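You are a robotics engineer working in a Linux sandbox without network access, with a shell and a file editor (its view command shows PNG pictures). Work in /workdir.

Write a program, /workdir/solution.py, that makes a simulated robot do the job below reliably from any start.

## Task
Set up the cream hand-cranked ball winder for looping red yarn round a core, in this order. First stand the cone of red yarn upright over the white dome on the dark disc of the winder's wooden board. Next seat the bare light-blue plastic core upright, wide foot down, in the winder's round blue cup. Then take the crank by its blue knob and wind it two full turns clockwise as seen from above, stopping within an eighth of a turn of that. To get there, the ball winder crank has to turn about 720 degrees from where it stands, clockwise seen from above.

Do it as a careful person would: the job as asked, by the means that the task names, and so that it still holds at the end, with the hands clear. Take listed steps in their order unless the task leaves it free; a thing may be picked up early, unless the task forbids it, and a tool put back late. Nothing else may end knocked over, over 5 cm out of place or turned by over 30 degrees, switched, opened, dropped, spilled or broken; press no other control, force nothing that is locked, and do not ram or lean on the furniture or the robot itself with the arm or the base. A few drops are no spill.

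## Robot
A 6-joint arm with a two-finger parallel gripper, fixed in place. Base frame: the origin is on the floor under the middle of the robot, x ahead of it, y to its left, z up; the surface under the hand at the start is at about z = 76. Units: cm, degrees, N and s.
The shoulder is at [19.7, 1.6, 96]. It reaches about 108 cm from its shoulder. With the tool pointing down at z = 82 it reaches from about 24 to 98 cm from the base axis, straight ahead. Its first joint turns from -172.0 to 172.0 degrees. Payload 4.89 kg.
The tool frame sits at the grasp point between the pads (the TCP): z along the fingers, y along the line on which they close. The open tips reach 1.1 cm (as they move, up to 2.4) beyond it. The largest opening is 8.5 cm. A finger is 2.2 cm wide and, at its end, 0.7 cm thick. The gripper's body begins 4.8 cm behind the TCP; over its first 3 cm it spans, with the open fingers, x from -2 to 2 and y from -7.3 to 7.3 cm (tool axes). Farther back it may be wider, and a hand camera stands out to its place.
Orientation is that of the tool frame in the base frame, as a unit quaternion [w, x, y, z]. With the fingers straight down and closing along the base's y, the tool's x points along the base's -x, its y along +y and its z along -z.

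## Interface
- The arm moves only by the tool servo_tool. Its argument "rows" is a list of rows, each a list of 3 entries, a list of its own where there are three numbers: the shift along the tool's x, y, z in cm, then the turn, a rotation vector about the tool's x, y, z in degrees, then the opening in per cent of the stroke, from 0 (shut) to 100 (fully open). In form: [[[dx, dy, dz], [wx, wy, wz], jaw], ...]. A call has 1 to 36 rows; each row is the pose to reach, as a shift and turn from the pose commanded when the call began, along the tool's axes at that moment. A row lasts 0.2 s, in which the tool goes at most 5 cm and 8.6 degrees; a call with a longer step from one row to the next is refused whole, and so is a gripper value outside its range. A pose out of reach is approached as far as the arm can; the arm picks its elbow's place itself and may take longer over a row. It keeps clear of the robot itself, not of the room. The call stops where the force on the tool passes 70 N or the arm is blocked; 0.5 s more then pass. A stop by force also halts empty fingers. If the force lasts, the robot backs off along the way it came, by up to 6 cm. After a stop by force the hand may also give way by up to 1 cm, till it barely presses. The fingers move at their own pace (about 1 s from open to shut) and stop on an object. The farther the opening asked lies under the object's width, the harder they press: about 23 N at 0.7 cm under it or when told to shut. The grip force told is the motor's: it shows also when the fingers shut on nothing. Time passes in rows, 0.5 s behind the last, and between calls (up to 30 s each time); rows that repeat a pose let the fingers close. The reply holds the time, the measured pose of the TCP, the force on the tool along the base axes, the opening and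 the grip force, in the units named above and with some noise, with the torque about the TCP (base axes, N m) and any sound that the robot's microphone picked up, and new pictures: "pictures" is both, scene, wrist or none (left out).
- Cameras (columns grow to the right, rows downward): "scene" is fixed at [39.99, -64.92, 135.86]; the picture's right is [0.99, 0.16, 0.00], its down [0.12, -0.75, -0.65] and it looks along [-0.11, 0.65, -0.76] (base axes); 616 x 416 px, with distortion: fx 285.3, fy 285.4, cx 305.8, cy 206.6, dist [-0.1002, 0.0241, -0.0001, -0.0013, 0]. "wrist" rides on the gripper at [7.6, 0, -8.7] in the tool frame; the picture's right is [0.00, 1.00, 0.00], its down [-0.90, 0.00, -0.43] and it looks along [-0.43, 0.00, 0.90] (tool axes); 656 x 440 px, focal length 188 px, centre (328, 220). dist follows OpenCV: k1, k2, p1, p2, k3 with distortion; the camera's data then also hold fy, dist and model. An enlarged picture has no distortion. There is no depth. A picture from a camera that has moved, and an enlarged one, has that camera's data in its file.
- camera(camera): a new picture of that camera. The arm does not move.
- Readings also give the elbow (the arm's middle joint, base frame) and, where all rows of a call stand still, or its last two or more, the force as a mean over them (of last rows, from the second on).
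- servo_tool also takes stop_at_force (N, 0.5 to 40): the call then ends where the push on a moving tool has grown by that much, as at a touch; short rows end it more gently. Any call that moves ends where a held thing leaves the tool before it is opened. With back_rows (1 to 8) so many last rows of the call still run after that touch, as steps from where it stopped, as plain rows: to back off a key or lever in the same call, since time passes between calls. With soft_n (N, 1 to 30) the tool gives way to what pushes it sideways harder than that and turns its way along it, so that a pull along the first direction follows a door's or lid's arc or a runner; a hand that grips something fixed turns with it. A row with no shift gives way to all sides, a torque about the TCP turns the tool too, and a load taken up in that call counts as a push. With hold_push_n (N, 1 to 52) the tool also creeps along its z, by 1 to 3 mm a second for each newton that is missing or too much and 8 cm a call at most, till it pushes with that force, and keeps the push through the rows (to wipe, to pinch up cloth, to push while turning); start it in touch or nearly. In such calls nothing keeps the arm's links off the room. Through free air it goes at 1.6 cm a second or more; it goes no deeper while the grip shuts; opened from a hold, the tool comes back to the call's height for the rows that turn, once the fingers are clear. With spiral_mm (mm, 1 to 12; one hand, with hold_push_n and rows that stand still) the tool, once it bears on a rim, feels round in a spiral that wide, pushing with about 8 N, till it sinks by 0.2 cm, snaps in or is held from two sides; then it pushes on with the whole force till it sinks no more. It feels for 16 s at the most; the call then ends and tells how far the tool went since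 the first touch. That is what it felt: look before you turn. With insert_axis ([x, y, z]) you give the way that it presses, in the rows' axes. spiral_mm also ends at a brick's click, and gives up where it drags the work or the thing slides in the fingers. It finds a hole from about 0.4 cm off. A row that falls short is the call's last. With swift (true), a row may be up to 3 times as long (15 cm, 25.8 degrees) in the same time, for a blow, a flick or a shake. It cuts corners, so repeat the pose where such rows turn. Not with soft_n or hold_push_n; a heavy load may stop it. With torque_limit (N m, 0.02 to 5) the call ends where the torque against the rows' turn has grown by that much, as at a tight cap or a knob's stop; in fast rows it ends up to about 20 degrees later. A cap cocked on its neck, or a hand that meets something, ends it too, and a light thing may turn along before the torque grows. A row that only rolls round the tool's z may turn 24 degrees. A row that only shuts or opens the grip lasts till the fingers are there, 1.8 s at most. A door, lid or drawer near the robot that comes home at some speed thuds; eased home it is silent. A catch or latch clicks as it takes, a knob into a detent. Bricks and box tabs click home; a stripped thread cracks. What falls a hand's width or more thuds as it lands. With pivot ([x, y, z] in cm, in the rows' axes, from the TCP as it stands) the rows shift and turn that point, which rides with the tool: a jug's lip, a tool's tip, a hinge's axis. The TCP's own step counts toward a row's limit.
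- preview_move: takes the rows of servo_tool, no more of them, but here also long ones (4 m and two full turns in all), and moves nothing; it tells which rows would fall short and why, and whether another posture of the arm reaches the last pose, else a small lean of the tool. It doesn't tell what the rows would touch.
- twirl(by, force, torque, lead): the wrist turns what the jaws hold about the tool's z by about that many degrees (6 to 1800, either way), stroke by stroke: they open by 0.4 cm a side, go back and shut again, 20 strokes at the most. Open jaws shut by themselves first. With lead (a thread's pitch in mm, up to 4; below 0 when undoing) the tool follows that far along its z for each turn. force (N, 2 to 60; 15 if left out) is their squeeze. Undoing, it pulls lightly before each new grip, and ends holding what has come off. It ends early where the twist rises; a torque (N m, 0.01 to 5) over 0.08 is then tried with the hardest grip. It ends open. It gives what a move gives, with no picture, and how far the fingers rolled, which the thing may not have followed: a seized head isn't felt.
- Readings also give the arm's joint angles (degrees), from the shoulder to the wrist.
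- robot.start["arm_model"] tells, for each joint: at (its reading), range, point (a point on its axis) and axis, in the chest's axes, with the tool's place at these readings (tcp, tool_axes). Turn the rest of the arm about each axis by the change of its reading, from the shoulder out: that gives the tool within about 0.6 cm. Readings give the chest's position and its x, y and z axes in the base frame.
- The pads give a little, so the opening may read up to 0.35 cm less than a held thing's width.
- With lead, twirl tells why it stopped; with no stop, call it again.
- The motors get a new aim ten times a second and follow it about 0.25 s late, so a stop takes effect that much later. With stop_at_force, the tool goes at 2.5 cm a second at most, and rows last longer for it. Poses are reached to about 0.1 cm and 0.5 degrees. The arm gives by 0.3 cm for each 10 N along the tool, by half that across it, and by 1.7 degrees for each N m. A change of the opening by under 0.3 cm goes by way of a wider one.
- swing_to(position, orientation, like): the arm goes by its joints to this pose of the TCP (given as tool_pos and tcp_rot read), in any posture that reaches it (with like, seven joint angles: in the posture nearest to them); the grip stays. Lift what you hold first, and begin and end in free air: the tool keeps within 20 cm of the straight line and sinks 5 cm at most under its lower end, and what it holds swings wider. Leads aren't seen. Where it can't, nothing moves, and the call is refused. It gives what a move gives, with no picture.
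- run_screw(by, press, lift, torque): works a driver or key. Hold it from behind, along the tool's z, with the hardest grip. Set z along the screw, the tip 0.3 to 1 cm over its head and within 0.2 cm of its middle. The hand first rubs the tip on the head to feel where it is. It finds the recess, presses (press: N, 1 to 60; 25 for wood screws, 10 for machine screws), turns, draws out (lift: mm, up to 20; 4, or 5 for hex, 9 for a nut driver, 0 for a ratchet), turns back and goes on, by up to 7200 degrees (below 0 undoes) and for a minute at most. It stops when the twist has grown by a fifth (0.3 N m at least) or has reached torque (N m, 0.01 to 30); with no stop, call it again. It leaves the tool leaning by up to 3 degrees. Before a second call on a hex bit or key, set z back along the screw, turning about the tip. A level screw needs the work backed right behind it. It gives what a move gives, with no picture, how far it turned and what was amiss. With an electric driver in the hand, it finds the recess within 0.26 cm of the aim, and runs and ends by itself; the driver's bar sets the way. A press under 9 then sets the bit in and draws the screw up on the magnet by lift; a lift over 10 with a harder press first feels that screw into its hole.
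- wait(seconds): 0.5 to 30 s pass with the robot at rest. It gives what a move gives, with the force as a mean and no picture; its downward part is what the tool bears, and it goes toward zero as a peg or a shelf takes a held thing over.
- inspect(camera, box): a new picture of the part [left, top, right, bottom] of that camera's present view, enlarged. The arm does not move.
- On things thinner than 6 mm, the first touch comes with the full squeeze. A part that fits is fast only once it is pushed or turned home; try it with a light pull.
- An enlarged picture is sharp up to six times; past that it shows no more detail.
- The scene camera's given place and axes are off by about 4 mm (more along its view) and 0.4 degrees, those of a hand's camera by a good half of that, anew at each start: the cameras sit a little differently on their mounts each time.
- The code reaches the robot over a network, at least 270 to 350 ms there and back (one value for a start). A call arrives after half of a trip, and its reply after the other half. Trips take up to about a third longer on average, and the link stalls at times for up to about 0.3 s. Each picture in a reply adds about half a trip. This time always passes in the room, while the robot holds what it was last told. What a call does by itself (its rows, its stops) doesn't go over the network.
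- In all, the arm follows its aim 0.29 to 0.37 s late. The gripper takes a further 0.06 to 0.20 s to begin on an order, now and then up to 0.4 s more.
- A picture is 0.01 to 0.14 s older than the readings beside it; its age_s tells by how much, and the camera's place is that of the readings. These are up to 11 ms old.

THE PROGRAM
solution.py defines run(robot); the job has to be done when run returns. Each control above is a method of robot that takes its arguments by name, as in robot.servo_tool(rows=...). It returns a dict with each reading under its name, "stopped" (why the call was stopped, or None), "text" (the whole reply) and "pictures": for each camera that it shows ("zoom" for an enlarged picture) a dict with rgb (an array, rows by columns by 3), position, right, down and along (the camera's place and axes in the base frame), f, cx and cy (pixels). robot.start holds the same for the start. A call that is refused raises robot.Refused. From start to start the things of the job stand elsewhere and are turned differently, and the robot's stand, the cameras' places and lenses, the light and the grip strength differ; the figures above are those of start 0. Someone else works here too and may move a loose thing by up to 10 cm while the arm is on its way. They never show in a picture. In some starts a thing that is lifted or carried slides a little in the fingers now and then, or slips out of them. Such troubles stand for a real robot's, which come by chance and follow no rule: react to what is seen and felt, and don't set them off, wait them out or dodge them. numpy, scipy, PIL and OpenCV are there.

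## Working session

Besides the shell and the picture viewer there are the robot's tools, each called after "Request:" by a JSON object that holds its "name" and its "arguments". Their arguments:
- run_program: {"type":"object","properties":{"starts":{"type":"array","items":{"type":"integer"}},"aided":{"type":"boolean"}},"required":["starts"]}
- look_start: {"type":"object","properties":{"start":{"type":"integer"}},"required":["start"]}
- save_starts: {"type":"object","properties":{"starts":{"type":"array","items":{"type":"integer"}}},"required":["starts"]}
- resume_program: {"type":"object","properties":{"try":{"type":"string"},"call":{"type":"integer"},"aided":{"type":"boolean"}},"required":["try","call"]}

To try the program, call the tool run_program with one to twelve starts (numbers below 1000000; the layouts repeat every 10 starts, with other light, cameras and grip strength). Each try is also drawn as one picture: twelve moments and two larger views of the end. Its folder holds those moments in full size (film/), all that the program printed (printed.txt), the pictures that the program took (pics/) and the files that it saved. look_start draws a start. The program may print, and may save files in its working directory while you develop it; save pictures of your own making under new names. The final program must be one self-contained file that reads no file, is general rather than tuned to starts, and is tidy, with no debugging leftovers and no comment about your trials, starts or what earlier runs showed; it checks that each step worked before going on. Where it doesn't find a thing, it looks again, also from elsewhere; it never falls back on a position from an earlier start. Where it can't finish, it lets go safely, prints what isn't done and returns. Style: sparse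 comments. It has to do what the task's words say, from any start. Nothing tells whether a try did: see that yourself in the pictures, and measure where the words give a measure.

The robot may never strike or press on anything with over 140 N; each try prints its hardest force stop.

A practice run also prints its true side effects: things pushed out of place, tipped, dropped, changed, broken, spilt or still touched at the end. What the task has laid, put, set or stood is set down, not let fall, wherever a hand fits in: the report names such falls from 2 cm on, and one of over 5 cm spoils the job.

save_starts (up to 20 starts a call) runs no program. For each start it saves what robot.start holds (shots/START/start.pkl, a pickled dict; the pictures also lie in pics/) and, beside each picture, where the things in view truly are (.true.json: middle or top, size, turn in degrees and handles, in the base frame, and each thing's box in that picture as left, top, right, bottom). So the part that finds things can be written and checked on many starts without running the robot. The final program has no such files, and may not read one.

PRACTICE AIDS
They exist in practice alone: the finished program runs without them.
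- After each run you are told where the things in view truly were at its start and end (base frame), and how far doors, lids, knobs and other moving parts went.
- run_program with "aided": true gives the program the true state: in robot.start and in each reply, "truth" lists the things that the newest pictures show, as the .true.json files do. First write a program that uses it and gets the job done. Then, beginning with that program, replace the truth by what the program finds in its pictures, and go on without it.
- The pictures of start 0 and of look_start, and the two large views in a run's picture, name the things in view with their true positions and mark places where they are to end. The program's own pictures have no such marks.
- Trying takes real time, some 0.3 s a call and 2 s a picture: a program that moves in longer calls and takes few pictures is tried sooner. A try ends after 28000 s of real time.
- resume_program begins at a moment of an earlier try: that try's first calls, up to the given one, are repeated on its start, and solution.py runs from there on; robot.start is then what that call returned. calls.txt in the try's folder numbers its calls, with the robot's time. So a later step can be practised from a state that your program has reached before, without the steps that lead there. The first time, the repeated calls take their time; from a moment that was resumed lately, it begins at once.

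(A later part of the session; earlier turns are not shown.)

```bash
cd /workdir; ls runs | tail -20; wc -l dev/main.py; cat dev/drop.py; cat dev/wrap.py; cat dev/sum.py
```

```text
015_start31
015_start38
015_start39
015_start6
016_start13
016_start17
016_start20
016_start21
016_start24
016_start25
016_start27
016_start36
017_start25
017_start26
017_start27
017_start28
017_start29
017_start31
017_start32
017_start34
1326 dev/main.py

# ---- injected drops (development only)
import random as _random
_D={}
_carry=Job.carry
def _carry2(self,end,space,*a):
    arm=self.arm; name=arm.held.shape.name
    if 'rng' not in _D: _D['rng']=_random.Random(int(abs(arm.mount[0])*1e7))
    rng=_D['rng']; n=_D.setdefault(name,[0,rng.choice((1,1,2)) if name in DROP else 99]); n[0]+=1
    if n[0]!=n[1]: return _carry(self,end,space,*a)
    follow=arm.follow
    def f(poses,**o):
        k=rng.randint(2,len(poses.p)); follow(poses[:k],**o)
        held=arm.held; _log('INJECT',name,'carry',n[0],'row',k,'of',len(poses.p),'foot',_r(held.in_room(arm.pose).foot,1))
        more=poses[k:k+4] if k<len(poses.p) else poses[k-1:k]
        arm.held=None; arm.jaw=min(100,(arm.gap+1.2)/0.085); follow(more); arm.jaw=0.0
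        arm.held=held; arm.send([[[0,0,0],[0,0,0],0]]*2)
    arm.follow=f
    try: _carry(self,end,space,*a)
    finally: del arm.follow
Job.carry=_carry2
DROP=('red cone','core')


# ================= dev wrapper (aided runs only) =================
import time as _time, traceback as _tb, pickle as _pk
_LOG = open('log.txt', 'w'); _T = {}; _S = {'n': 0, 'shots': []}
def _log(*a):
    print(*a, file=_LOG, flush=True)
def _r(v, k=2): return np.round(v, k).tolist()
def _note(T):
    for t in T or []:
        if t['name']=='ball winder chuck' and 'top' in t: _T['cup']=np.array(t['top']); _T['yaw']=t['yaw']
        if t['name']=='ball winder cone seat': _T['seat']=np.array(t['top'])
        if t['name']=='ball winder crank': _T['knob']=np.array(t['handles'][0]); _T['now']=t['now']
        if t['name']=='ball winder core': _T['core']=(np.array(t['centre']), t['tilt'])
    cones=[t for t in T or [] if t['name']=='small yarn cone']
    for t in cones:
        if 'yaw' in _T:
            blue=abs((t['yaw']-_T['yaw']+180)%360-180)<=1 and ('blue cone' not in _T or norm(_T['blue cone'][0]-t['centre'])<3)
            _T['blue cone' if blue else 'red cone']=(np.array(t['centre']), t['tilt'])
def _err(b):
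    if b is None: return None
    t=_T.get(b.shape.name)
    return f'{b.shape.name} c={_r(b.centre,1)} tilt={b.tilt:.1f}' + (f' ERR={_r(b.centre-t[0])} truetilt={t[1]}' if t else '')
def _patch(cls, name, after):
    f = getattr(cls, name)
    def g(self, *a, **k):
        t0=_time.process_time(); r = f(self, *a, **k); after(self, r, _time.process_time()-t0, *a, **k); return r
    setattr(cls, name, g)
class _Robot:
    def __init__(s, r): s.r=r; s.start=r.start; s.Refused=r.Refused; _note(r.start.get('truth'))
    def __getattr__(s, n):
        def f(**k):
            r=getattr(s.r,n)(**k); _S['n']+=1; _note(r.get('truth'))
            extra=[l for l in r['text'].split('\n') if 'heard' in l or 'reach' in l]
            if r.get('stopped') or extra: _log('   call',_S['n'],'t',r.get('clock'),r.get('stopped'),extra,r.get('tool_pos'),r.get('wrist_force'),'gap',r.get('finger_gap'))
            return r
        return f
def _shot(self, r, dt, picture):
    r.index=len(_S['shots']); r.raw=picture['rgb']; _S['shots'].append((_S['n'], {k:v for k,v in picture.items() if k!='rgb'}, self.pose.p, self.pose.R, self.gap, self.mount.copy(), dict(_T)))
_patch(Arm,'shot',_shot)
def _az(R): return f'az={np.degrees(np.arctan2(R[1,0],R[0,0])):.0f} lean={np.degrees(np.arccos(min(1,-R[2,2]))):.0f}'
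_patch(Job,'look_at',lambda s,r,dt,t,*a:_log('look_at',_r(t,0),'from',_r(s.arm.pose.p,0),_az(s.arm.pose.R),'shot',r.index,'call',_S['n'],f'cpu {dt:.1f}'))
_patch(Job,'measure_winder',lambda s,r,dt,c:_log('winder',r,'cup',_r(s.winder.core_seat-_T['cup']),'seat',_r(s.winder.cone_seat-_T['seat']),'knob',_r(s.winder.knob.centre-_T['knob']),'mount',_r(s.arm.mount),'scores',_r([Evidence(c).score(b) for b in (s.winder.cup,s.winder.knob)]),f'cpu {dt:.1f}'))
_patch(Job,'locate',lambda s,r,dt,sh,*a:s.fresh and _log('locate',sh.name,[x.index for x in s.fresh[-5:]],_err(r[0]),r[1],_S.get('best'),_S.get('best2'),f'cpu {dt:.1f}'))
def _best(s,r,dt,bodies,*a): _S['body']=r; _S['best2']=_S.get('best'); _S['best']=_r(sorted([s.score(b) for b in bodies])[::-1][:4])
_patch(Evidence,'best',_best)
_patch(Job,'recheck',lambda s,r,dt,b:_log('recheck call',_S['n'],_err(r),_S.get('best'),f'cpu {dt:.1f}'))
_patch(Job,'is_seated',lambda s,r,dt,*a:_log('is_seated',r,_S.get('best'),_err(_S.get('body'))))
_patch(Job,'choose_hold',lambda s,r,dt,*a:_log('hold',_r(r.p,1),_az(r.R),f'cpu {dt:.1f}'))
_patch(Job,'choose_setting',lambda s,r,dt,*a:_log('setting',_r(r.p,1),_az(r.R)))
_patch(Job,'pick',lambda s,r,dt,*a:_log('picked call',_S['n'],'gap',s.arm.gap,s.arm.reading['grasp_force'],'held',_r(s.arm.held.foot),_r(s.arm.held.axis,3)))
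_patch(Job,'check_load',lambda s,r,dt:_log('load call',_S['n'],_r(s.arm.held.foot),_r(s.arm.held.axis,3),_err(s.arm.held.in_room(s.arm.pose)),_S.get('best'),'gap',s.arm.gap))
_patch(Space,'route',lambda s,r,dt,st,*a:_log('  route',_r(st.p,0),_r(r.p[::-max(1,len(r.p)//4)][::-1],0),'top',_r(r.p[:,2].max(),1),f'cpu {dt:.1f}'))
_patch(Job,'park',lambda s,r,dt:_log('parked',[_err(b) for b in s.bodies.values()][-1],f'cpu {dt:.1f}'))
_rel=Job.release
def _release(s):
    _log('release call',_S['n'],'foot',_r(s.arm.held.in_room(s.arm.pose).foot),'F',s.arm.reading['wrist_force'],'t',s.arm.reading['clock']); return _rel(s)
Job.release=_release
_patch(Job,'read_crank',lambda s,r,dt:_log('crank call',_S['n'],round(r,1),'expected',round(float(s.winder.crank),1),'now',_T.get('now'),f'cpu {dt:.1f}'))
_patch(Job,'choose_stroke',lambda s,r,dt,*a:_log('stroke',_r(r[1][[0,-1]],0),_az(r[0].R[0]),'roll',_r(s.arm.linkage.roll(r[0])[[0,-1]],0)))
_print=print
def print(*a,**k):
    _print(*a,**k)
    if 'file' not in k: _print('PRINT',*a,file=_LOG,flush=True)
_run=run
def run(robot):
    try: _run(_Robot(robot))
    except Exception: _log(_tb.format_exc()); raise
    finally: _pk.dump(_S['shots'],open('shots.pkl','wb'))
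import sys,re,glob
for d in sys.argv[1:]:
    print('==',d)
    for l in open(d+'/log.txt'):
        if re.match(r'INJECT|parked|PRINT|Traceback|\w+Error|hold|is_seated False|winder False',l) or l.startswith('   call') and 'as was asked' not in l or l.startswith('locate') and ' True ' in l and 'tilt=0.0 ' not in l:
            l=re.sub(r'stopped in row \d+: |; the commanded[^[]*| cpu [\d.]+','',l.strip())
            print('  ',l[:150])
```

```bash
cd /workdir; sed -n 1,480p dev/main.py
```

```text
"""Sets up the ball winder: red cone over the dome, core into the cup, two turns of the crank.

Lengths are in cm and angles in degrees. Things are found by fitting their outlines to colour borders.
"""
from contextlib import suppress
from functools import lru_cache
from typing import NamedTuple

import cv2
import numpy as np
from scipy import ndimage, sparse
from scipy.sparse.csgraph import dijkstra
from scipy.spatial import KDTree
from scipy.spatial.transform import Rotation

UP = np.array([0.0, 0.0, 1.0])
TABLE = 76.0
WINDING = 720.0
HOVER = 9.0
MARGIN = 2.5
AWKWARD = 45.0
IMPOSSIBLE = 400.0


class Failure(Exception):
    """The step cannot be finished."""


class Setback(Failure):
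    """The step can be begun again."""


class Slip(Setback):
    def __init__(self, body):
        super().__init__(f'the {body.shape.name} slipped out')
        self.body = body


# ---------------------------------------------------------------- geometry

def norm(v):
    return np.linalg.norm(v, axis=-1)


def dot(a, b):
    return (a * b).sum(-1)


def unit(v):
    return v / np.maximum(norm(v), 1e-9)[..., None]


def heading(angle):
    a = np.radians(angle)
    return np.stack([np.cos(a), np.sin(a), np.zeros_like(a)], -1)


def wrap(angle):
    return (angle + 180) % 360 - 180


def turn(axis, angle):
    vectors = np.multiply.outer(np.asarray(angle, float), axis)
    matrices = Rotation.from_rotvec(vectors.reshape(-1, 3), degrees=True).as_matrix()
    return matrices.reshape(vectors.shape + (3,))


def corners(xs, ys, zs):
    return np.stack(np.meshgrid(xs, ys, zs), -1).reshape(-1, 3).astype(float)


def pointing_down(azimuth, lean=0.0):
    """Tool axes with the camera towards the azimuth and the fingers leaning that way."""
    return turn(UP, azimuth) @ turn([0, -1, 0], lean) @ np.diag([1.0, -1.0, -1.0])


class Pose:
    """One pose of the tool, or an array of them."""

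    def __init__(self, p, R):
        shape = np.broadcast_shapes(np.shape(p)[:-1], np.shape(R)[:-2])
        self.p = np.broadcast_to(p, shape + (3,))
        self.R = np.broadcast_to(R, shape + (3, 3))
        self.z = self.R[..., 2]
        self.back = unit(UP - self.z)

    def __getitem__(self, index):
        return Pose(self.p[index], self.R[index])

    def shifted(self, shift):
        return Pose(self.p + shift, self.R)

    def backed(self, rise):
        return self.shifted(self.back * (rise / self.back[..., 2])[..., None])

    def place(self, points):
        return self.p[..., None, :] + points @ np.swapaxes(self.R, -1, -2)


# ---------------------------------------------------------------- the things

class Shape(NamedTuple):
    """A round thing. Its coloured parts are convex and given as (height, radius) rings.

    grips are heights to take it at, the best first; rim is how high its seat's edge or peg stands over the seat;
    slack is how far from its place it may be seen and still count as standing there.
    """
    name: str
    colour: str
    length: float
    parts: tuple
    grips: tuple = ()
    jaw: float = 100.0
    rim: float = 0.0
    slack: float = 1.1

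    def girth(self, height):
        return 2 * np.interp(height, *zip(*self.parts[-1]))

    @property
    def width(self):
        return self.girth(self.grips[0])

    @property
    def taper(self):
        return self.girth(self.grips[0] - 1) - self.width


YARN = (((1.3, 4.05), (1.75, 4.29), (16.8, 3.1), (17.2, 2.7)),)
RED_CONE = Shape('red cone', 'red', 17.4, YARN, grips=(13.3, 14.1, 11.5, 9.0, 6.5), rim=2.9)
BLUE_CONE = RED_CONE._replace(name='blue cone', colour='blue', rim=0.0, slack=3.0)
CORE = Shape('core', 'blue', 9.5, (((0.1, 2.88), (1.02, 2.88)), ((0.9, 1.91), (9.21, 1.6), (9.5, 1.31))),
             grips=(6.4, 7.8, 4.5), jaw=75.0, rim=1.5)
CUP = Shape('cup', 'blue', 1.84, (((0.0, 3.57), (1.84, 3.57)),))
DISC = Shape('disc', 'dark', 0.6, (((0.0, 5.15), (0.6, 5.15)),))
DOME = Shape('dome', 'cream', 2.9, (((0.0, 2.6), (2.9, 1.45)),))
KNOB = Shape('knob', 'blue', 3.1, (((0.0, 1.07), (2.82, 1.15), (3.1, 1.03)),), grips=(2.9,), jaw=60.0)
CIRCLE = heading(np.arange(48) * 7.5)[:, :2]


class Body(NamedTuple):
    shape: Shape
    foot: np.ndarray
    axis: np.ndarray = UP

    @property
    def centre(self):
        return self.foot + self.axis * self.shape.length / 2

    @property
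    def tilt(self):
        return np.degrees(np.arccos(np.clip(self.axis[2], -1, 1)))

    @property
    def bottom(self):
        return np.vstack(self.outline())[:, 2].min() - self.shape.parts[0][0][0] * self.axis[2]

    def outline(self, grow=0.0):
        first = unit(np.cross(self.axis, [0.3, 0.8, 0.52]))
        ring = CIRCLE @ [first, np.cross(self.axis, first)]
        ends = (-grow, grow) if grow else (0.0,)
        return [np.vstack([self.foot + (h + end) * self.axis + (r + grow) * ring for h, r in part for end in ends])
                for part in self.shape.parts]

    def moved(self, shift, rotation=np.eye(3), pivot=0.0):
        return Body(self.shape, rotation @ (self.foot - pivot) + pivot + shift, rotation @ self.axis)

    def in_tool(self, pose):
        return self.moved(-pose.p, pose.R.T, pose.p)

    def in_room(self, pose):
        return self.moved(pose.p, pose.R)

    def distance(self, other):
        return max(norm(self.foot - other.foot), norm(self.centre - other.centre))


def lying(shape, angles):
    """The thing on its side over the origin, with its top towards each of the angles."""
    wide, narrow = shape.parts[0][1], shape.parts[-1][-2]
    slope = (wide[1] - narrow[1]) / (narrow[0] - wide[0])
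    bodies = [Body(shape, -axis * shape.length / 2, axis) for axis in unit(heading(angles) - UP * slope)]
    return [body.moved(-body.bottom * UP) for body in bodies]


class Winder(NamedTuple):
    """Its origin is on the table under the cup, with x along the board towards the disc."""
    origin: np.ndarray
    yaw: float
    crank: float = 0.0

    def at(self, *points):
        return self.origin + np.array(points, float).squeeze() @ turn(UP, self.yaw).T

    def knob_foot(self, crank):
        return self.at((-7.2, 11.5, 6.15)) + 5.0 * heading(crank)

    @property
    def knob(self):
        return Body(KNOB, self.knob_foot(self.crank))

    @property
    def cup(self):
        return Body(CUP, self.at((0, 0, 5.04)))

    @property
    def disc(self):
        return Body(DISC, self.at((12.23, 2.02, 1.2)))

    @property
    def cone_seat(self):
        return self.at((12.23, 2.02, 1.8))

    @property
    def core_seat(self):
        return self.at((0, 0, 5.4))

    def solids(self):
        board = corners((-13.6, 18.6), (-5.3, 14.4), (0, 1.2))
        case = corners((-12.4, 4.6), (-4.2, 9.8), (0, 4.0))
        hub = corners((-10.0, -4.2), (9.0, 14.0), (0, 5.5))
        guide = corners((-12.5, -9.9), (-9.3, 0.2), (4.0, 15.7))
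        round_parts = self.cup, self.disc, Body(DOME, self.cone_seat)
        return [self.at(*box) for box in (board, case, hub, guide)] + [b.outline()[0] for b in round_parts]


# Spots on and beside the winder, by the colour that they show.
WINDER_SPOTS = (
    ('blue', corners((-1.8, 0, 1.8), (-1.8, 0, 1.8), (6.0,))),
    ('cream', np.vstack([corners((-9, -6), (-2, 2, 5, 8), (4.0,)), corners((-3, 0, 3), (7.5,), (4.0,))])),
    ('cream', corners((11.5, 13.0), (1.3, 2.8), (3.8,))),
    ('dark', np.c_[4.1 * CIRCLE[::4] + (12.23, 2.02), np.full(12, 1.8)]),
    ('wood', np.vstack([corners((8, 11, 14, 17), (9.5, 13), (1.2,)), corners((17.5,), (-4, 7), (1.2,))])),
    ('dark', np.vstack([corners((21,), (-3, 2, 7, 12), (0,)), corners((2, 7, 12, 17), (17,), (0,))])),
)


# ---------------------------------------------------------------- seeing

def grown(mask, pixels):
    return cv2.dilate(mask.view(np.uint8), np.ones((2 * pixels + 1,) * 2)).view(bool)


def despeckled(mask):
    return cv2.morphologyEx(mask.view(np.uint8), cv2.MORPH_OPEN, np.ones((3, 3))).view(bool)


def adjoining(patches, mask):
    """Those of the patches that border on the mask along a good part of their rim."""
    labels, count = ndimage.label(patches)
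    rims = ndimage.maximum_filter(labels, 5)[~patches]
    share = np.bincount(rims, mask[~patches], count + 1) / np.maximum(np.bincount(rims, minlength=count + 1), 1)
    return patches & (share > 0.25)[labels]


def balanced(rgb):
    """The picture smoothed and freed of its colour cast, going by its grey parts."""
    image = cv2.GaussianBlur(rgb.astype(np.float32), (0, 0), 0.8)
    pixels = image[::4, ::4].reshape(-1, 3)
    level = pixels.mean(1)
    grey = (np.ptp(pixels, axis=1) < 0.2 * level) & (level > 50) & (level < 190)
    return image / np.median(pixels[grey] / level[grey, None], 0) if grey.sum() > 300 else image


class Shot:
    """A picture with its camera. `mount` corrects the camera's given place and axes."""

    def __init__(self, picture, mount=np.zeros(6), blind=()):
        self.origin = np.array(picture['position'], float)
        self.axes = np.array([picture[key] for key in ('right', 'down', 'along')], float)
        self.focal = picture['f']
        self.centre = np.array([picture['cx'], picture['cy']]) - 0.5
        self.radial = picture.get('dist', (0, 0))[:2]
        self.mount = mount
        self.size = picture['rgb'].shape[:2]
        r, g, b = cv2.split(balanced(picture['rgb']))
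        total = r + g + b + 15
        low, high = np.minimum(np.minimum(r, g), b), np.maximum(np.maximum(r, g), b)
        dark = r < 0.7 * ndimage.maximum_filter(cv2.GaussianBlur(r, (0, 0), 2), int(0.3 * self.focal))
        bluish = b - g > 0.25 * (b - r)
        blue = bluish & (b - r > 0.09 * total)
        # Blue plastic looks pale where it faces the light.
        pale = ~blue & (b > 140) & (b - r > np.where(picture['rgb'][..., 2] > 240, 0.02, 0.04) * total)
        blue |= adjoining(despeckled(pale), blue)
        self.contrast = {'red': r - g, 'blue': b - r, 'dark': -r}
        self.mask = {
            'red': r - g > 0.22 * total,
            'blue': blue,
            'dark': dark,
            'wood': ~dark & (g > 130) & (r - b > 0.04 * total),
            'cream': ~dark & (low > 140) & (high - low < 0.07 * total),
            'vivid': (g - r > 0.04 * total) & (g > 70) | (r - b > np.where(g > 165, 0.08, 0.23) * total),
        }
        self.faint = {'red': r - g > 0.14 * total, 'blue': bluish & (b - r > 0.045 * total)}
        self.blind = self.cover(blind)
        self.borders, self.regions = {}, {}

    def project(self, points, mount=None):
        mount = self.mount if mount is None else mount
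        q = (points - self.origin) @ self.axes.T
        q = q + mount[:3] + np.cross(np.radians(mount[3:]), q)
        flat = q[..., :2] / np.maximum(q[..., 2:], 0.2)
        r2 = np.minimum(dot(flat, flat), 3)[..., None]
        return flat * (1 + self.radial[0] * r2 + self.radial[1] * r2 ** 2) * self.focal + self.centre

    def scale(self, point):
        return self.focal / max((point - self.origin) @ self.axes[2], 2.0)

    def sample(self, image, points, blind=None):
        """The image's values at the points, and which of the points are in view."""
        pixels = np.rint(self.project(points)).astype(int)
        inside = np.clip(pixels, 0, np.array(self.size[::-1]) - 1)
        index = inside[..., 1], inside[..., 0]
        return image[index], (pixels == inside).all(-1) & ~(self.blind if blind is None else blind)[index]

    def hulls(self, parts):
        return [cv2.convexHull(np.rint(self.project(part) * 8).astype(np.int32)) for part in parts]

    def cover(self, parts):
        image = np.zeros(self.size, np.uint8)
        for hull in self.hulls(parts):
            cv2.fillConvexPoly(image, hull, 1, shift=3)
        return image.view(bool)

    def region(self, colour):
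        """The colour's mask without specks and holes."""
        if colour not in self.regions:
            mask = despeckled(self.mask[colour])
            self.regions[colour] = mask if colour == 'dark' else ndimage.binary_fill_holes(mask)
        return self.regions[colour]

    def hidden(self, others):
        """Where the fingers or the other things may be in the way."""
        hidden = self.blind.copy()
        for other in others:
            hidden |= self.cover(other.outline(0.3)) & grown(self.region(other.shape.colour), 2)
        return hidden

    def border(self, colour):
        """Points on the colour's border, to a fraction of a pixel, with their outward normals."""
        if colour not in self.borders:
            mask = self.region(colour).astype(np.uint8)
            contours = cv2.findContours(mask, cv2.RETR_LIST, cv2.CHAIN_APPROX_NONE)[0]
            points = np.vstack([np.zeros((0, 2), int)] + [contour[::2, 0] for contour in contours])
            points = points[((points > 3) & (points < np.array(self.size[::-1]) - 4)).all(1)]
            slope = np.dstack(np.gradient(cv2.GaussianBlur(mask.astype(np.float32), (0, 0), 2))[::-1])
            normals = -unit(slope[points[:, 1], points[:, 0]])
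            steps = np.arange(-4, 4.01, 0.5)
            probes = points[:, None] + normals[:, None] * steps[:, None]
            values = ndimage.map_coordinates(self.contrast[colour], probes.T[::-1], order=1, mode='nearest')
            weight = np.maximum(-np.gradient(values, axis=0), 0) ** 3 + 1e-9
            self.borders[colour] = points + normals * (steps @ weight / weight.sum(0))[:, None], normals
        return self.borders[colour]


class Sight:
    """The border near one body in one shot, to be matched with the body's outline."""

    def __init__(self, shot, body, hidden):
        points, normals = shot.border(body.shape.colour)
        usable = shot.cover(body.outline(3.5)) & ~grown(hidden, 2)
        keep = usable[tuple(np.clip(np.rint(points).astype(int)[:, ::-1], 0, np.array(shot.size) - 1).T)]
        stride = 1 + keep.sum() // 250
        self.shot, self.points, self.normals = shot, points[keep][::stride], normals[keep][::stride]
        self.scale = shot.scale(body.centre)

    def match(self, parts):
        """For the points that face as the outline does: their distance outside it, its normal and its edge."""
        best, first = None, 0
        for part in parts:
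            i = cv2.convexHull(part.astype(np.float32), returnPoints=False)[:, 0]
            j = np.roll(i, -1)
            edge = part[j] - part[i]
            normal = unit(edge[:, ::-1] * (1, -1))
            outside = np.where(norm(edge) > 1e-3, self.points @ normal.T - dot(part[i], normal), -1e9)
            k = outside.argmax(1)
            along = np.clip(dot(self.points - part[i[k]], edge[k]) / (dot(edge[k], edge[k]) + 1e-9), 0, 1)
            rows = np.c_[outside.max(1), normal[k], i[k] + first, j[k] + first, along]
            best = rows if best is None else np.where(rows[:, :1] < best[:, :1], rows, best)
            first += len(part)
        return best[dot(best[:, 1:3], self.normals) > 0.75]

    def support(self, body):
        """How many of the points lie on the body's outline."""
        outside = self.match([self.shot.project(part) for part in body.outline()])[:, 0]
        return np.exp(-(outside / (1 + 0.05 * self.scale)) ** 2).sum()


def adjust(spread, sights, draw):
    """Robust least squares for the changes, of the expected spread, that lay outlines on borders.

    draw(changes) gives the projected parts for each sight.
    """
    spread = np.array(spread, float)
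    x = np.zeros(len(spread))
    for gate in np.maximum(1.75 * spread[:3].max() * 0.77 ** np.arange(11), 0.3):
        normal, gradient = np.diag(spread ** -2), -x / spread ** 2
        nudged = [draw(x + step) for step in 1e-3 * np.eye(len(x))]
        for n, (sight, parts) in enumerate(zip(sights, draw(x))):
            rows = sight.match(parts)
            reach = max(gate * sight.scale, 2.0)
            rows = rows[abs(rows[:, 0]) < reach]
            i, j, along = rows[:, 3].astype(int), rows[:, 4].astype(int), rows[:, 5:]
            motion = 1e3 * (np.array([np.vstack(other[n]) for other in nudged]) - np.vstack(parts))
            slope = dot(motion[:, i] * (1 - along) + motion[:, j] * along, rows[:, 1:3])
            weight = (1 - (rows[:, 0] / reach) ** 2) ** 2 * 40 / max(len(rows), 40) / (0.5 + 0.06 * sight.scale) ** 2
            normal += (slope * weight) @ slope.T
            gradient += (slope * weight) @ rows[:, 0]
        x += np.linalg.solve(normal, gradient)
    return x


class Evidence:
    """Some shots, less what the fingers and the other known things hide in them."""

    def __init__(self, shots, others=(), enough=0.3):
        self.views = [(shot, shot.hidden(others)) for shot in shots]
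        self.enough = enough

    def score(self, body):
        """How well the body's outline covers its colour, from 0 to 1; less where not enough of it shows."""
        inner, outer = body.outline(), body.outline(1.0)
        hits = union = seen = 1e-6
        for shot, hidden in self.views:
            area = max(cv2.contourArea(cv2.convexHull(np.vstack(shot.hulls(inner)))) / 64, 1)
            inside, colour = shot.cover(inner) & ~hidden, shot.region(body.shape.colour)
            hits += np.count_nonzero(inside & (colour | shot.faint[body.shape.colour])) / area
            union += np.count_nonzero(inside | shot.cover(outer) & colour & ~hidden) / area
            seen += np.count_nonzero(inside) / area
        return hits / union * min(1, seen / self.enough)

    def refine(self, body, spread, basis=np.eye(3), pivot=None):
        """The body shifted along and turned about the basis to fit; spread is in cm and degrees."""
        pivot = body.centre if pivot is None else pivot
        sights = [Sight(shot, body, hidden) for shot, hidden in self.views]
        sights = [sight for sight in sights if len(sight.points) > 5]

        def posed(x):
            return body.moved(basis @ x[:3], turn(basis @ x[3:], 1), pivot)

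        def draw(x):
            parts = posed(x).outline()
            return [[sight.shot.project(part) for part in parts] for sight in sights]

        return posed(adjust(spread, sights, draw))

    def best(self, bodies, least=0.72):
        scores = [self.score(body) + 0.03 * (body.tilt < 5) for body in bodies]
        return bodies[np.argmax(scores)] if scores and max(scores) > least else None

    def votes(self, colour, points):
        """Counts, over the views and the last axis of the points, of those that show the colour and those in view."""
        hits = seen = 0
        for shot, hidden in self.views:
            value, visible = shot.sample(shot.region(colour), points(shot) if callable(points) else points, hidden)
            hits, seen = hits + (value & visible).sum(-1), seen + visible.sum(-1)
        return hits, seen

    def candidates(self, models, shifts, count):
        """The likeliest of the models at any of the shifts, no two alike."""
        shape, rated = models[0].shape, []
        hits, seen = self.votes(shape.colour, (models[0].centre + shifts)[:, None])
        shifts = shifts[(hits > 0) & (hits >= seen - 1)]
        beside = np.array([[-1], [1]]) * (shape.width / 2 + 1.5)
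        for model in models:
            inner = np.vstack([part[::8] for part in model.outline()]) * 0.8 + model.centre * 0.2
            waist = (model.centre + shifts)[:, None]
            hits, seen = self.votes(shape.colour, inner + shifts[:, None])
            spill, around = self.votes(
                shape.colour, lambda shot: waist + beside * unit(np.cross(model.axis, waist - shot.origin)))
            rating = hits / (seen + 0.3 * len(inner)) - 0.5 * spill / np.maximum(around, 1)
            rated += [(rating[k], model.moved(shifts[k])) for k in np.flatnonzero(rating > 0.3)]
        chosen = []
        for _, body in sorted(rated, key=lambda pair: -pair[0]):
            if len(chosen) < count and all(body.distance(other) > 0.35 * shape.length for other in chosen):
                chosen.append(body)
        return chosen

    def locate(self, shape, winder):
        """The thing wherever it stands or lies on the table, to whose edge the winder is clamped; or None."""
```

```bash
cd /workdir; sed -n 480,900p dev/main.py
```

```text
        """The thing wherever it stands or lies on the table, to whose edge the winder is clamped; or None."""
        shifts, level = corners(np.arange(-16, 60, 1.2), np.arange(-60, 60, 1.2), (0, 2.2, 4.5)), winder.origin[2]
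        shifts = winder.at(*shifts[norm(shifts) < np.where(shifts[:, 2] > 0, 24, 60)])
        trials = self.candidates([Body(shape, np.zeros(3))], shifts, 5)
        trials += self.candidates(lying(shape, np.arange(0, 360, 20)), shifts, 8)
        trials = [self.refine(body, (2, 2, 1, 10, 10, 10)) for body in trials]
        found = self.best([body for body in trials if -1 < body.bottom - level < 9])
        if found and found.tilt < 5 and abs(found.foot[2] - level) < 0.6:
            return self.refine(Body(shape, np.append(found.foot[:2], level)), (1, 1, 1e-3, 1e-3, 1e-3, 1e-3))
        return found

    def track(self, body, least=0.72):
        """The body, looked for at its place and nearby at the same level and tilt; or None."""
        grid = np.arange(-15, 15, 1.0)
        spread = (2, 2, 1e-3, 1e-3, 1e-3, 1e-3) if body.tilt < 0.5 else (2, 2, 0.1, 1, 1, 10)
        trials = [body] + self.candidates([body], corners(grid, grid, (0,)), 3)
        return self.best([self.refine(trial, spread) for trial in trials], least)


def spot_winder(shots):
    """The winder to about a centimetre, or None."""
    cups = corners(np.arange(-20, 125, 1.25), np.arange(-110, 110, 1.25), (TABLE + 6,))
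    cups = cups[np.any([np.logical_and(*shot.sample(shot.mask['blue'], cups)) for shot in shots], 0)]
    if not len(cups):
        return None
    origins, yaws = cups - 6 * UP, np.arange(0, 360, 5.0)
    scores = 0
    for colour, spots in WINDER_SPOTS:
        points = origins[:, None, None] + spots @ np.swapaxes(turn(UP, yaws), 1, 2)
        samples = [shot.sample(shot.mask[colour], points) for shot in shots]
        hits = sum((value & seen).sum(-1) for value, seen in samples)
        scores = scores + hits / np.maximum(sum(seen.sum(-1) for _, seen in samples), len(spots))
    i, j = np.unravel_index(scores.argmax(), scores.shape)
    return Winder(origins[i], yaws[j]) if scores[i, j] > 0.7 * len(WINDER_SPOTS) else None


def spot_crank(winder, evidence):
    """The crank's angle, or None."""
    angles = np.arange(0, 360, 8.0)
    rough = angles[np.argmax([evidence.score(winder._replace(crank=angle).knob) for angle in angles])]
    knob = evidence.refine(winder._replace(crank=rough).knob, (1, 1, 0.05, 0.1, 0.1, 0.1))
    arm = knob.foot - winder.knob_foot(rough) + 5.0 * heading(rough)
    return np.degrees(np.arctan2(arm[1], arm[0])) if evidence.score(knob) > 0.45 else None


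def fit_winder(winder, shots, shapes):
    """The winder's exact pose and the hand camera's mounting error, from shots of differing poses."""
    def marks(model):
        return [body for body in (model.cup, model.disc, model.knob) if body.shape in shapes]

    pairs = [(k, Sight(shot, body, shot.blind)) for shot in shots for k, body in enumerate(marks(winder))]
    pairs = [(k, sight) for k, sight in pairs if len(sight.points) > 5]

    def posed(x):
        return Winder(winder.origin + x[:3], winder.yaw + x[3], winder.crank + x[4])

    def draw(x):
        outlines = [body.outline()[0] for body in marks(posed(x))]
        return [[sight.shot.project(outlines[k], x[5:])] for k, sight in pairs]

    x = adjust((2, 2, 1, 5, 10) + (0.25,) * 6, [sight for _, sight in pairs], draw)
    return posed(x), x[5:]


def fit_load(shot, pose, expected, others, swings, slides):
    """The thing in the fingers, which may have swung about the pads and slid down."""
    evidence, sight = Evidence([shot], others), Sight(shot, expected, shot.hidden(others))
    hanging = np.degrees(np.arctan2(np.cross(expected.axis, UP) @ pose.R[:, 1], expected.axis[2]))
    trials = [expected.moved(-slide * UP).moved(0, turn(pose.R[:, 1], angle), pose.p)
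              for angle in (*swings, *np.linspace(0, hanging, 1 + int(abs(hanging) / 10))[1:]) for slide in slides]
    trials = [expected] + sorted(trials, key=evidence.score)[-9:]
    trials = [evidence.refine(body, (0.4, 0.2, 0.5, 0.1, 4, 0.1), pose.R, pose.p) for body in trials]
    seen = max(trials, key=lambda body: sight.support(body) * evidence.score(body) ** 4)
    return seen if evidence.score(seen) > 0.7 else expected


# ---------------------------------------------------------------- moving

def finger_boxes(gap):
    """What the gripper fills of the hand camera's view, in the tool frame."""
    y = gap / 2
    boxes = (corners((-1.4, 1.4), (y - 0.25, y + 1.7), (-2.5, 2.5 - 0.013 * gap ** 2)),
             corners((-2.1, 2.1), (y + 0.3, y + 3.5), (-7, -2.2)),
             corners((-2.4, 2.4), (0, 5.5), (-9, -5.4)))
    return [box * (1, side, 1) for box in boxes for side in (1, -1)]


def hand_balls(gap, tips=True):
    """Rows of (x, y, z, radius) in the tool frame."""
    y = gap / 2
    finger = np.array([(0, y + 0.4, 1.0, 1.1), (0, y + 1.1, -1.5, 1.5), (0, min(y + 2, 5.3), -5.5, 2.1)])
    finger = finger if tips else finger[1:]
    rest = [(0, 0, -10, 4.2), (0, 0, -16, 4.5), (8.3, 0, -9.7, 2.2), (-4.5, 0, -9.5, 2.0)]
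    return np.vstack([finger, finger * (1, -1, 1, 1), rest])


class Linkage:
    """The arm's build: which poses it reaches, and where its links are then."""
    UPPER_ARM, FOREARM, SIDE_OFFSET, WRIST, TOOL = 42.5, 39.2, 13.4, 10.0, 24.2
    ROLL_LIMIT = 167.0

    def __init__(self, start):
        self.shoulder = np.array(start['chest position']) + start['arm_model']['point'][0]

    def axes(self, p, z):
        """The direction of the elbow's axis and of the middle wrist joint's."""
        out = p - self.TOOL * z - self.shoulder
        offset = np.arcsin(np.minimum(self.SIDE_OFFSET / norm(out[..., :2]), 1))
        side = heading(np.degrees(np.arctan2(out[..., 1], out[..., 0]) - offset) + 90)
        return side, unit(np.cross(z, side))

    def roll(self, pose):
        middle = self.axes(pose.p, pose.z)[1]
        return np.degrees(np.arctan2(dot(pose.R[..., 1], middle), -dot(pose.R[..., 0], middle)))

    def blend(self, start, end, p, share):
        """Poses at p that are turned by a share of the way from start to end, never past the wrist's stop."""
        z = unit(start.z + share[..., None] * (end.z - start.z))
        roll = np.radians(self.roll(start) + share * (self.roll(end) - self.roll(start)))[..., None]
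        middle = self.axes(p, z)[1]
        x = np.sin(roll) * np.cross(middle, z) - np.cos(roll) * middle
        return Pose(p, np.stack(np.broadcast_arrays(x, np.cross(z, x), z), -1))

    def line(self, start, end, count):
        share = np.arange(1, count + 1) / count
        start, end = (Pose(pose.p[..., None, :], pose.R[..., None, :, :]) for pose in (start, end))
        return self.blend(start, end, start.p + share[:, None] * (end.p - start.p), share)

    def links(self, pose):
        """The strain of reaching the poses, and the centres and radii of balls along the links."""
        side, middle = self.axes(pose.p, pose.z)
        last = pose.p - self.TOOL * pose.z
        second = last - self.WRIST * middle
        first = second - self.SIDE_OFFSET * side
        span = norm(first - self.shoulder)[..., None]
        along = (first - self.shoulder) / span
        part = (self.UPPER_ARM ** 2 - self.FOREARM ** 2 + span ** 2) / (2 * span)
        bend = np.sqrt(np.maximum(self.UPPER_ARM ** 2 - part ** 2, 0))
        elbow = self.shoulder + part * along + bend * np.cross(along, side)
        centres = [last, second, (first + second) / 2, elbow + self.SIDE_OFFSET * side]
        centres += [first + share * (elbow - first) for share in np.linspace(0, 1, 6)]
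        span = span[..., 0]
        sound = ((span > 25.3) & (dot(along[..., :2], side[..., 1::-1] * (1, -1)) > 0.3)
                 & (abs(dot(pose.z, side)) < 0.85) & (abs(self.roll(pose)) < self.ROLL_LIMIT))
        strain = np.maximum(span + 5.5 - self.UPPER_ARM - self.FOREARM, 0) ** 4
        return np.where(sound, strain, 1e5), np.stack(centres, -2), np.full(len(centres), 6.0)


class Clutter:
    """What else stands on the table: the cells of a grid that look colourful from all sides."""
    SIZE, LEVELS, TALL = 140, np.arange(2, 15, 3), 18

    def __init__(self, winder, shots):
        self.corner, self.solids = winder.origin - (self.SIZE / 2, self.SIZE / 2, 0), winder.solids()
        axes = np.arange(self.SIZE), np.arange(self.SIZE), self.LEVELS
        self.cells = self.corner + np.stack(np.meshgrid(*axes, indexing='ij'), -1)
        self.colourful, self.plain = np.zeros((2,) + self.cells.shape[:-1], int)
        self.off_winder = norm((self.cells - winder.at((0, 6, 0)))[..., :2]) > 22
        for shot in shots:
            self.add(shot)

    def add(self, shot):
        vivid = ndimage.binary_fill_holes(grown(despeckled(shot.mask['vivid']), 6))
        known = grown(shot.cover(self.solids) | shot.blind | shot.region('red') | shot.region('blue'), 3)
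        value, seen = shot.sample(~grown(~vivid, 4), self.cells, known)
        self.colourful += seen & value
        self.plain += seen & ~value

    @property
    def heights(self):
        filled = np.cumprod(self.plain <= 0.25 * self.colourful, -1) * (self.colourful >= 2) * self.off_winder
        heights = ndimage.grey_opening((filled * (self.LEVELS + 2.0)).max(-1), 2)
        # A bulky thing may carry posts and wires that have no colour.
        patches = ndimage.binary_opening(heights > 0, iterations=2).astype(np.uint8)
        for contour in cv2.findContours(patches, cv2.RETR_EXTERNAL, cv2.CHAIN_APPROX_SIMPLE)[0]:
            if cv2.contourArea(contour) > 100:
                cv2.fillConvexPoly(heights, cv2.convexHull(contour), self.TALL)
        return heights


class Space:
    """The distance to the nearest obstacle."""
    HEIGHT = 32

    def __init__(self, linkage, clutter, solids):
        self.linkage, self.corner = linkage, clutter.corner
        heights = clutter.heights
        for solid in clutter.solids + solids:
            stamp = np.zeros(heights.shape, np.uint8)
            hull = cv2.convexHull(np.rint((solid - self.corner)[:, 1::-1] * 8).astype(np.int32))
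            cv2.fillConvexPoly(stamp, hull, 1, shift=3)
            heights = np.maximum(heights, stamp * (solid[:, 2].max() - self.corner[2] + 0.5))
        self.distance = ndimage.distance_transform_edt(np.arange(self.HEIGHT) > heights[..., None])

    def room(self, points):
        return ndimage.map_coordinates(self.distance, np.moveaxis(points - self.corner, -1, 0), order=1, mode='nearest')

    def crowding(self, pose, balls, margin=MARGIN):
        """How far arm and hand come within the margin of anything, and the arm to the end of its reach."""
        strain, centres, radii = self.linkage.links(pose)
        room = self.room(np.concatenate([centres, pose.place(balls[:, :3])], -2)) - np.append(radii, balls[:, 3])
        return strain + (np.maximum(margin - room, 0) ** 2 + 20 * np.maximum(-room, 0) ** 2).sum(-1)

    def route(self, start, end, balls, cruise):
        """A short, clear way near the cruising height, searched in a lattice of poses about the straight line."""
        line = end.p - start.p
        drop = -round(line[2])
        shares, offsets, rises = np.linspace(0, 1, 25), np.arange(-20, 21, 2), np.arange(min(drop, 0), max(drop, 0) + 20)
        share, offset, rise = (grid.reshape(-1, 1) for grid in np.meshgrid(shares, offsets, rises, indexing='ij'))
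        p = end.p - (1 - share) * line * (1, 1, 0) + offset * unit(np.cross(UP, line + 1e-3)) + rise * UP
        poses = self.linkage.blend(start, end, p, share[:, 0])
        toll = 1 + 0.4 * abs(p[:, 2] - cruise) + self.crowding(poses, balls)
        marks = np.c_[p, 8 * poses.R[..., 0], 15 * poses.z]
        cells = KDTree(np.c_[24 * share, offset / 2, rise])
        a, b = cells.query_pairs(1.8, output_type='ndarray').T
        graph = sparse.coo_matrix(((norm(marks[a] - marks[b]) + 0.01) * (toll[a] + toll[b]), (a, b)), 2 * toll.shape)
        first, last = cells.query([(0, 0, drop), (24, 0, 0)])[1]
        onward = dijkstra(graph, directed=False, indices=last, return_predecessors=True)[1]
        way = [first]
        while way[-1] != last:
            way.append(onward[way[-1]])
        arc = np.append(0, np.cumsum(norm(np.diff(marks[way], axis=0)) + 0.01))
        stops = np.linspace(0, arc[-1], 2 + int(arc[-1] / 2.45))[1:]
        keys = np.column_stack([np.interp(stops, arc, column) for column in np.c_[p, share][way].T])
        return self.linkage.blend(start, end, keys[:, :3], keys[:, 3])


class Arm:
    def __init__(self, robot):
        self.robot, self.reading = robot, robot.start
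        self.linkage = Linkage(robot.start)
        self.aim = self.pose
        self.jaw = 100.0
        self.mount = np.zeros(6)
        self.camera = (robot.start['pictures']['wrist']['position'] - self.pose.p) @ self.pose.R
        self.held = self.held_gap = None

    @property
    def pose(self):
        rotation = Rotation.from_quat(np.roll(self.reading['tcp_rot'], -1))
        return Pose(np.array(self.reading['tool_pos']), rotation.as_matrix())

    @property
    def gap(self):
        return self.reading['finger_gap']

    @property
    def balls(self):
        """The hand and its load as rows of (x, y, z, radius) in the tool frame."""
        held = self.held
        if not held:
            return hand_balls(self.gap)
        points = np.vstack([np.vstack(held.outline())[::6], held.foot])
        waist = np.append(held.centre, held.shape.girth(held.shape.length / 2) / 2)
        return np.vstack([hand_balls(self.gap), np.pad(points, ((0, 0), (0, 1))), waist])

    def rows(self, start, poses):
        turns = Rotation.from_matrix(start.R.T @ poses.R).as_rotvec(degrees=True)
        return [[a.tolist(), b.tolist(), self.jaw] for a, b in zip((poses.p - start.p) @ start.R, turns)]

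    def send(self, rows, **options):
        """True if the rows ran to their end, False after a touch that was asked for."""
        self.reading = self.robot.servo_tool(rows=rows, **options)
        stopped = self.reading['stopped'] or ('out of reach' if 'out of reach' in self.reading['text'] else None)
        if stopped:
            self.aim = self.pose
        if self.held and ('left the tool' in (stopped or '') or self.gap < 0.6 * self.held.shape.width):
            body, self.held = self.held.in_room(self.pose), None
            raise Slip(body)
        if stopped and 'as was asked' not in stopped:
            raise Setback(stopped)
        return not stopped

    def follow(self, poses, **options):
        for first in range(0, len(poses.p), 36):
            part = poses[first:first + 36]
            rows, self.aim = self.rows(self.aim, part), part[-1]
            if not self.send(rows, **options):
                return False
        return True

    def glide(self, *keys, step=2.5, **options):
        legs = []
        for a, b in zip((self.aim,) + keys, keys):
            probe = self.linkage.line(a, b, 20).R
            swing = 20 * np.degrees(Rotation.from_matrix(np.swapaxes(probe[:-1], 1, 2) @ probe[1:]).magnitude().max())
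            legs.append(self.linkage.line(a, b, 1 + int(max(norm(b.p - a.p) / step, swing / 7.0))))
        return self.follow(Pose(np.vstack([leg.p for leg in legs]), np.vstack([leg.R for leg in legs])), **options)

    def settle(self):
        """Takes out what the tool is off its aim."""
        for _ in range(2):
            shift, twist, jaw = self.rows(self.pose, self.aim[None])[0]
            if norm(shift) < 0.08 and norm(twist) < 0.7:
                break
            if norm(shift) > 3 or norm(twist) > 8:
                self.aim = self.pose
                raise Setback('the arm is off its aim')
            self.send([[shift, twist if norm(twist) > 0.7 else [0, 0, 0], jaw]] * 2)

    def set_jaw(self, jaw):
        if jaw > 0:
            self.held = None
        if jaw != self.jaw:
            self.jaw = jaw
            self.send([[[0, 0, 0], [0, 0, 0], jaw]] * 2)

    def take(self, body):
        """Notes the body as held; the pads centre it between them."""
        held = body.in_tool(self.pose)
        self.held = Body(body.shape, held.foot * (1, 0, 1), unit(held.axis * (1, 0, 1)))
        self.held_gap = self.gap

    def shot(self, picture):
        return Shot(picture, self.mount, [self.pose.place(box) for box in finger_boxes(self.gap)])

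    def look(self):
        self.send([[[0, 0, 0], [0, 0, 0], self.jaw]], pictures='wrist')
        return self.shot(self.reading['pictures']['wrist'])

    def close_up(self, wide, parts):
        """The parts enlarged, or the wide shot where they are at its edge."""
        pixels = wide.project(np.vstack(parts))
        low, high = np.maximum(pixels.min(0) - 10, 0), np.minimum(pixels.max(0) + 10, wide.size[::-1])
        if (high - low).min() < 25:
            return wide
        return self.shot(self.robot.inspect(camera='wrist', box=[*low.tolist(), *high.tolist()])['pictures']['zoom'])


# ---------------------------------------------------------------- the job

@lru_cache
def grasps(shape):
    """The ways to hold the thing clear of the gripper's body, as one body of many poses in the tool frame."""
    pitches = [0] + [sign * pitch for pitch in (8, 16, 24, 34, 45, 56, 68, 80, 92, 105, 120) for sign in (1, -1)]
    feet, axes = [], []
    for height in shape.grips:
        for axis in -UP @ turn([0, 1, 0], pitches):
            body = Body(shape, -height * axis, axis)
            rings = body.outline()[-1].reshape(-1, len(CIRCLE), 3)
            skin = np.concatenate([np.linspace(a, b, 20) for a, b in zip(rings, rings[1:])]).reshape(-1, 3)
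            if (skin[:, 2] > np.where(abs(skin[:, 0]) < 2.4, -4.35, -6.5)).all():
                feet.append(body.foot)
                axes.append(axis)
    return Body(shape, np.array(feet), np.array(axes))


def holding(held, body):
    """Tool poses that bring what is held to the body's place, by the turn about its axis."""
    side = unit(np.cross(body.axis, UP)) if body.tilt > 1e-3 else np.array([0.0, 1.0, 0.0])
    base = np.column_stack([np.cross(body.axis, side), side, -body.axis])
    pitch = np.degrees(np.arctan2(held.axis[..., 0], -held.axis[..., 2]))
    R = base @ turn(UP, np.arange(0, 360, 15)) @ turn([0, 1, 0], pitch)[..., None, :, :]
    return Pose(body.foot - dot(R, held.foot[..., None, None, :]), R)


class Job:
    def __init__(self, robot):
        self.robot, self.arm = robot, Arm(robot)
        self.winder = self.clutter = self.first_crank = None
        self.bodies, self.goals = {}, {}
        self.fresh, self.bumps = [], []
        self.seated = set()
        self.dropped = False

    # ------------------------------------------------------------ looking

    def others(self, shape):
        bodies = self.winder.cup, self.winder.knob, *self.bodies.values()
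        return [body for body in bodies if body.shape != shape]

    def space(self, target=None):
        """The room to move in; a thing of the target's shape is not counted as an obstacle."""
        solids = [part for body in self.others(target) for part in body.outline()]
        return Space(self.arm.linkage, self.clutter, solids)

    def aversion(self, poses):
        """Keeps the hand from poses that it has failed to get to."""
        return sum(80 * np.exp(-(norm(poses.p - bump.p) / 2) ** 2 - (norm(poses.z - bump.z) / 0.5) ** 2)
                   for bump in self.bumps)

    def look(self):
        shot = self.arm.look()
        self.clutter.add(shot)
        self.fresh.append(shot)
        return shot

    def travel(self, end, space):
        """Moves the empty hand; low over the table it stops at a touch."""
        arm, safe = self.arm, self.winder.origin[2] + 20
        way = space.route(arm.aim, end, arm.balls, max(safe + 2, min(arm.aim.p[2], end.p[2])))
        high = 1 + np.flatnonzero(way.p[:, 2] > safe).max(initial=-1)
        if high:
            arm.glide(*way[:high])
        if high < len(way.p) and not arm.glide(*way[high:], stop_at_force=6):
            self.bumps.append(end)
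            arm.glide(arm.aim.backed(HOVER), step=1)
            raise Setback('the hand met something')

    def look_at(self, target, distance=32.0):
        """Looks at the target from a side that the fresh shots have not seen."""
        arm, space = self.arm, self.space()
        R = pointing_down(np.arange(0, 360, 20), np.array([[-30], [-15], [10]])).reshape(-1, 3, 3)
        sight = R @ unit(np.array([-0.15, 0.0, 1.0]))
        poses = Pose(target - distance * sight - R @ arm.camera, R)
        novelty = np.min([norm(sight - unit(target - shot.origin)) + 0.4 * norm(R[..., 1] - shot.axes[0])
                          for shot in self.fresh] or [norm(sight + UP)], 0)
        blocked = space.room(target - sight[:, None] * np.arange(9, 25)[:, None]).min(1) < 3
        stray = np.maximum(norm((poses.p - 24 * poses.z - self.winder.origin)[:, :2]) - 25, 0)
        cost = space.crowding(poses, hand_balls(8.5), 5.0) + self.aversion(poses) - 40 * novelty + 15 * blocked + stray
        cost += 0.1 * norm(poses.p - arm.aim.p) + 0.02 * abs(arm.linkage.roll(poses) - arm.linkage.roll(arm.aim))
        try:
            if cost.min() < IMPOSSIBLE:
                self.travel(poses[cost.argmin()], space)
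        except Setback:
            self.bumps.append(poses[cost.argmin()])
        return self.look()

    def search_winder(self):
        arm, pictures = self.arm, self.robot.start['pictures']
        scene = Shot(pictures['scene'])
```

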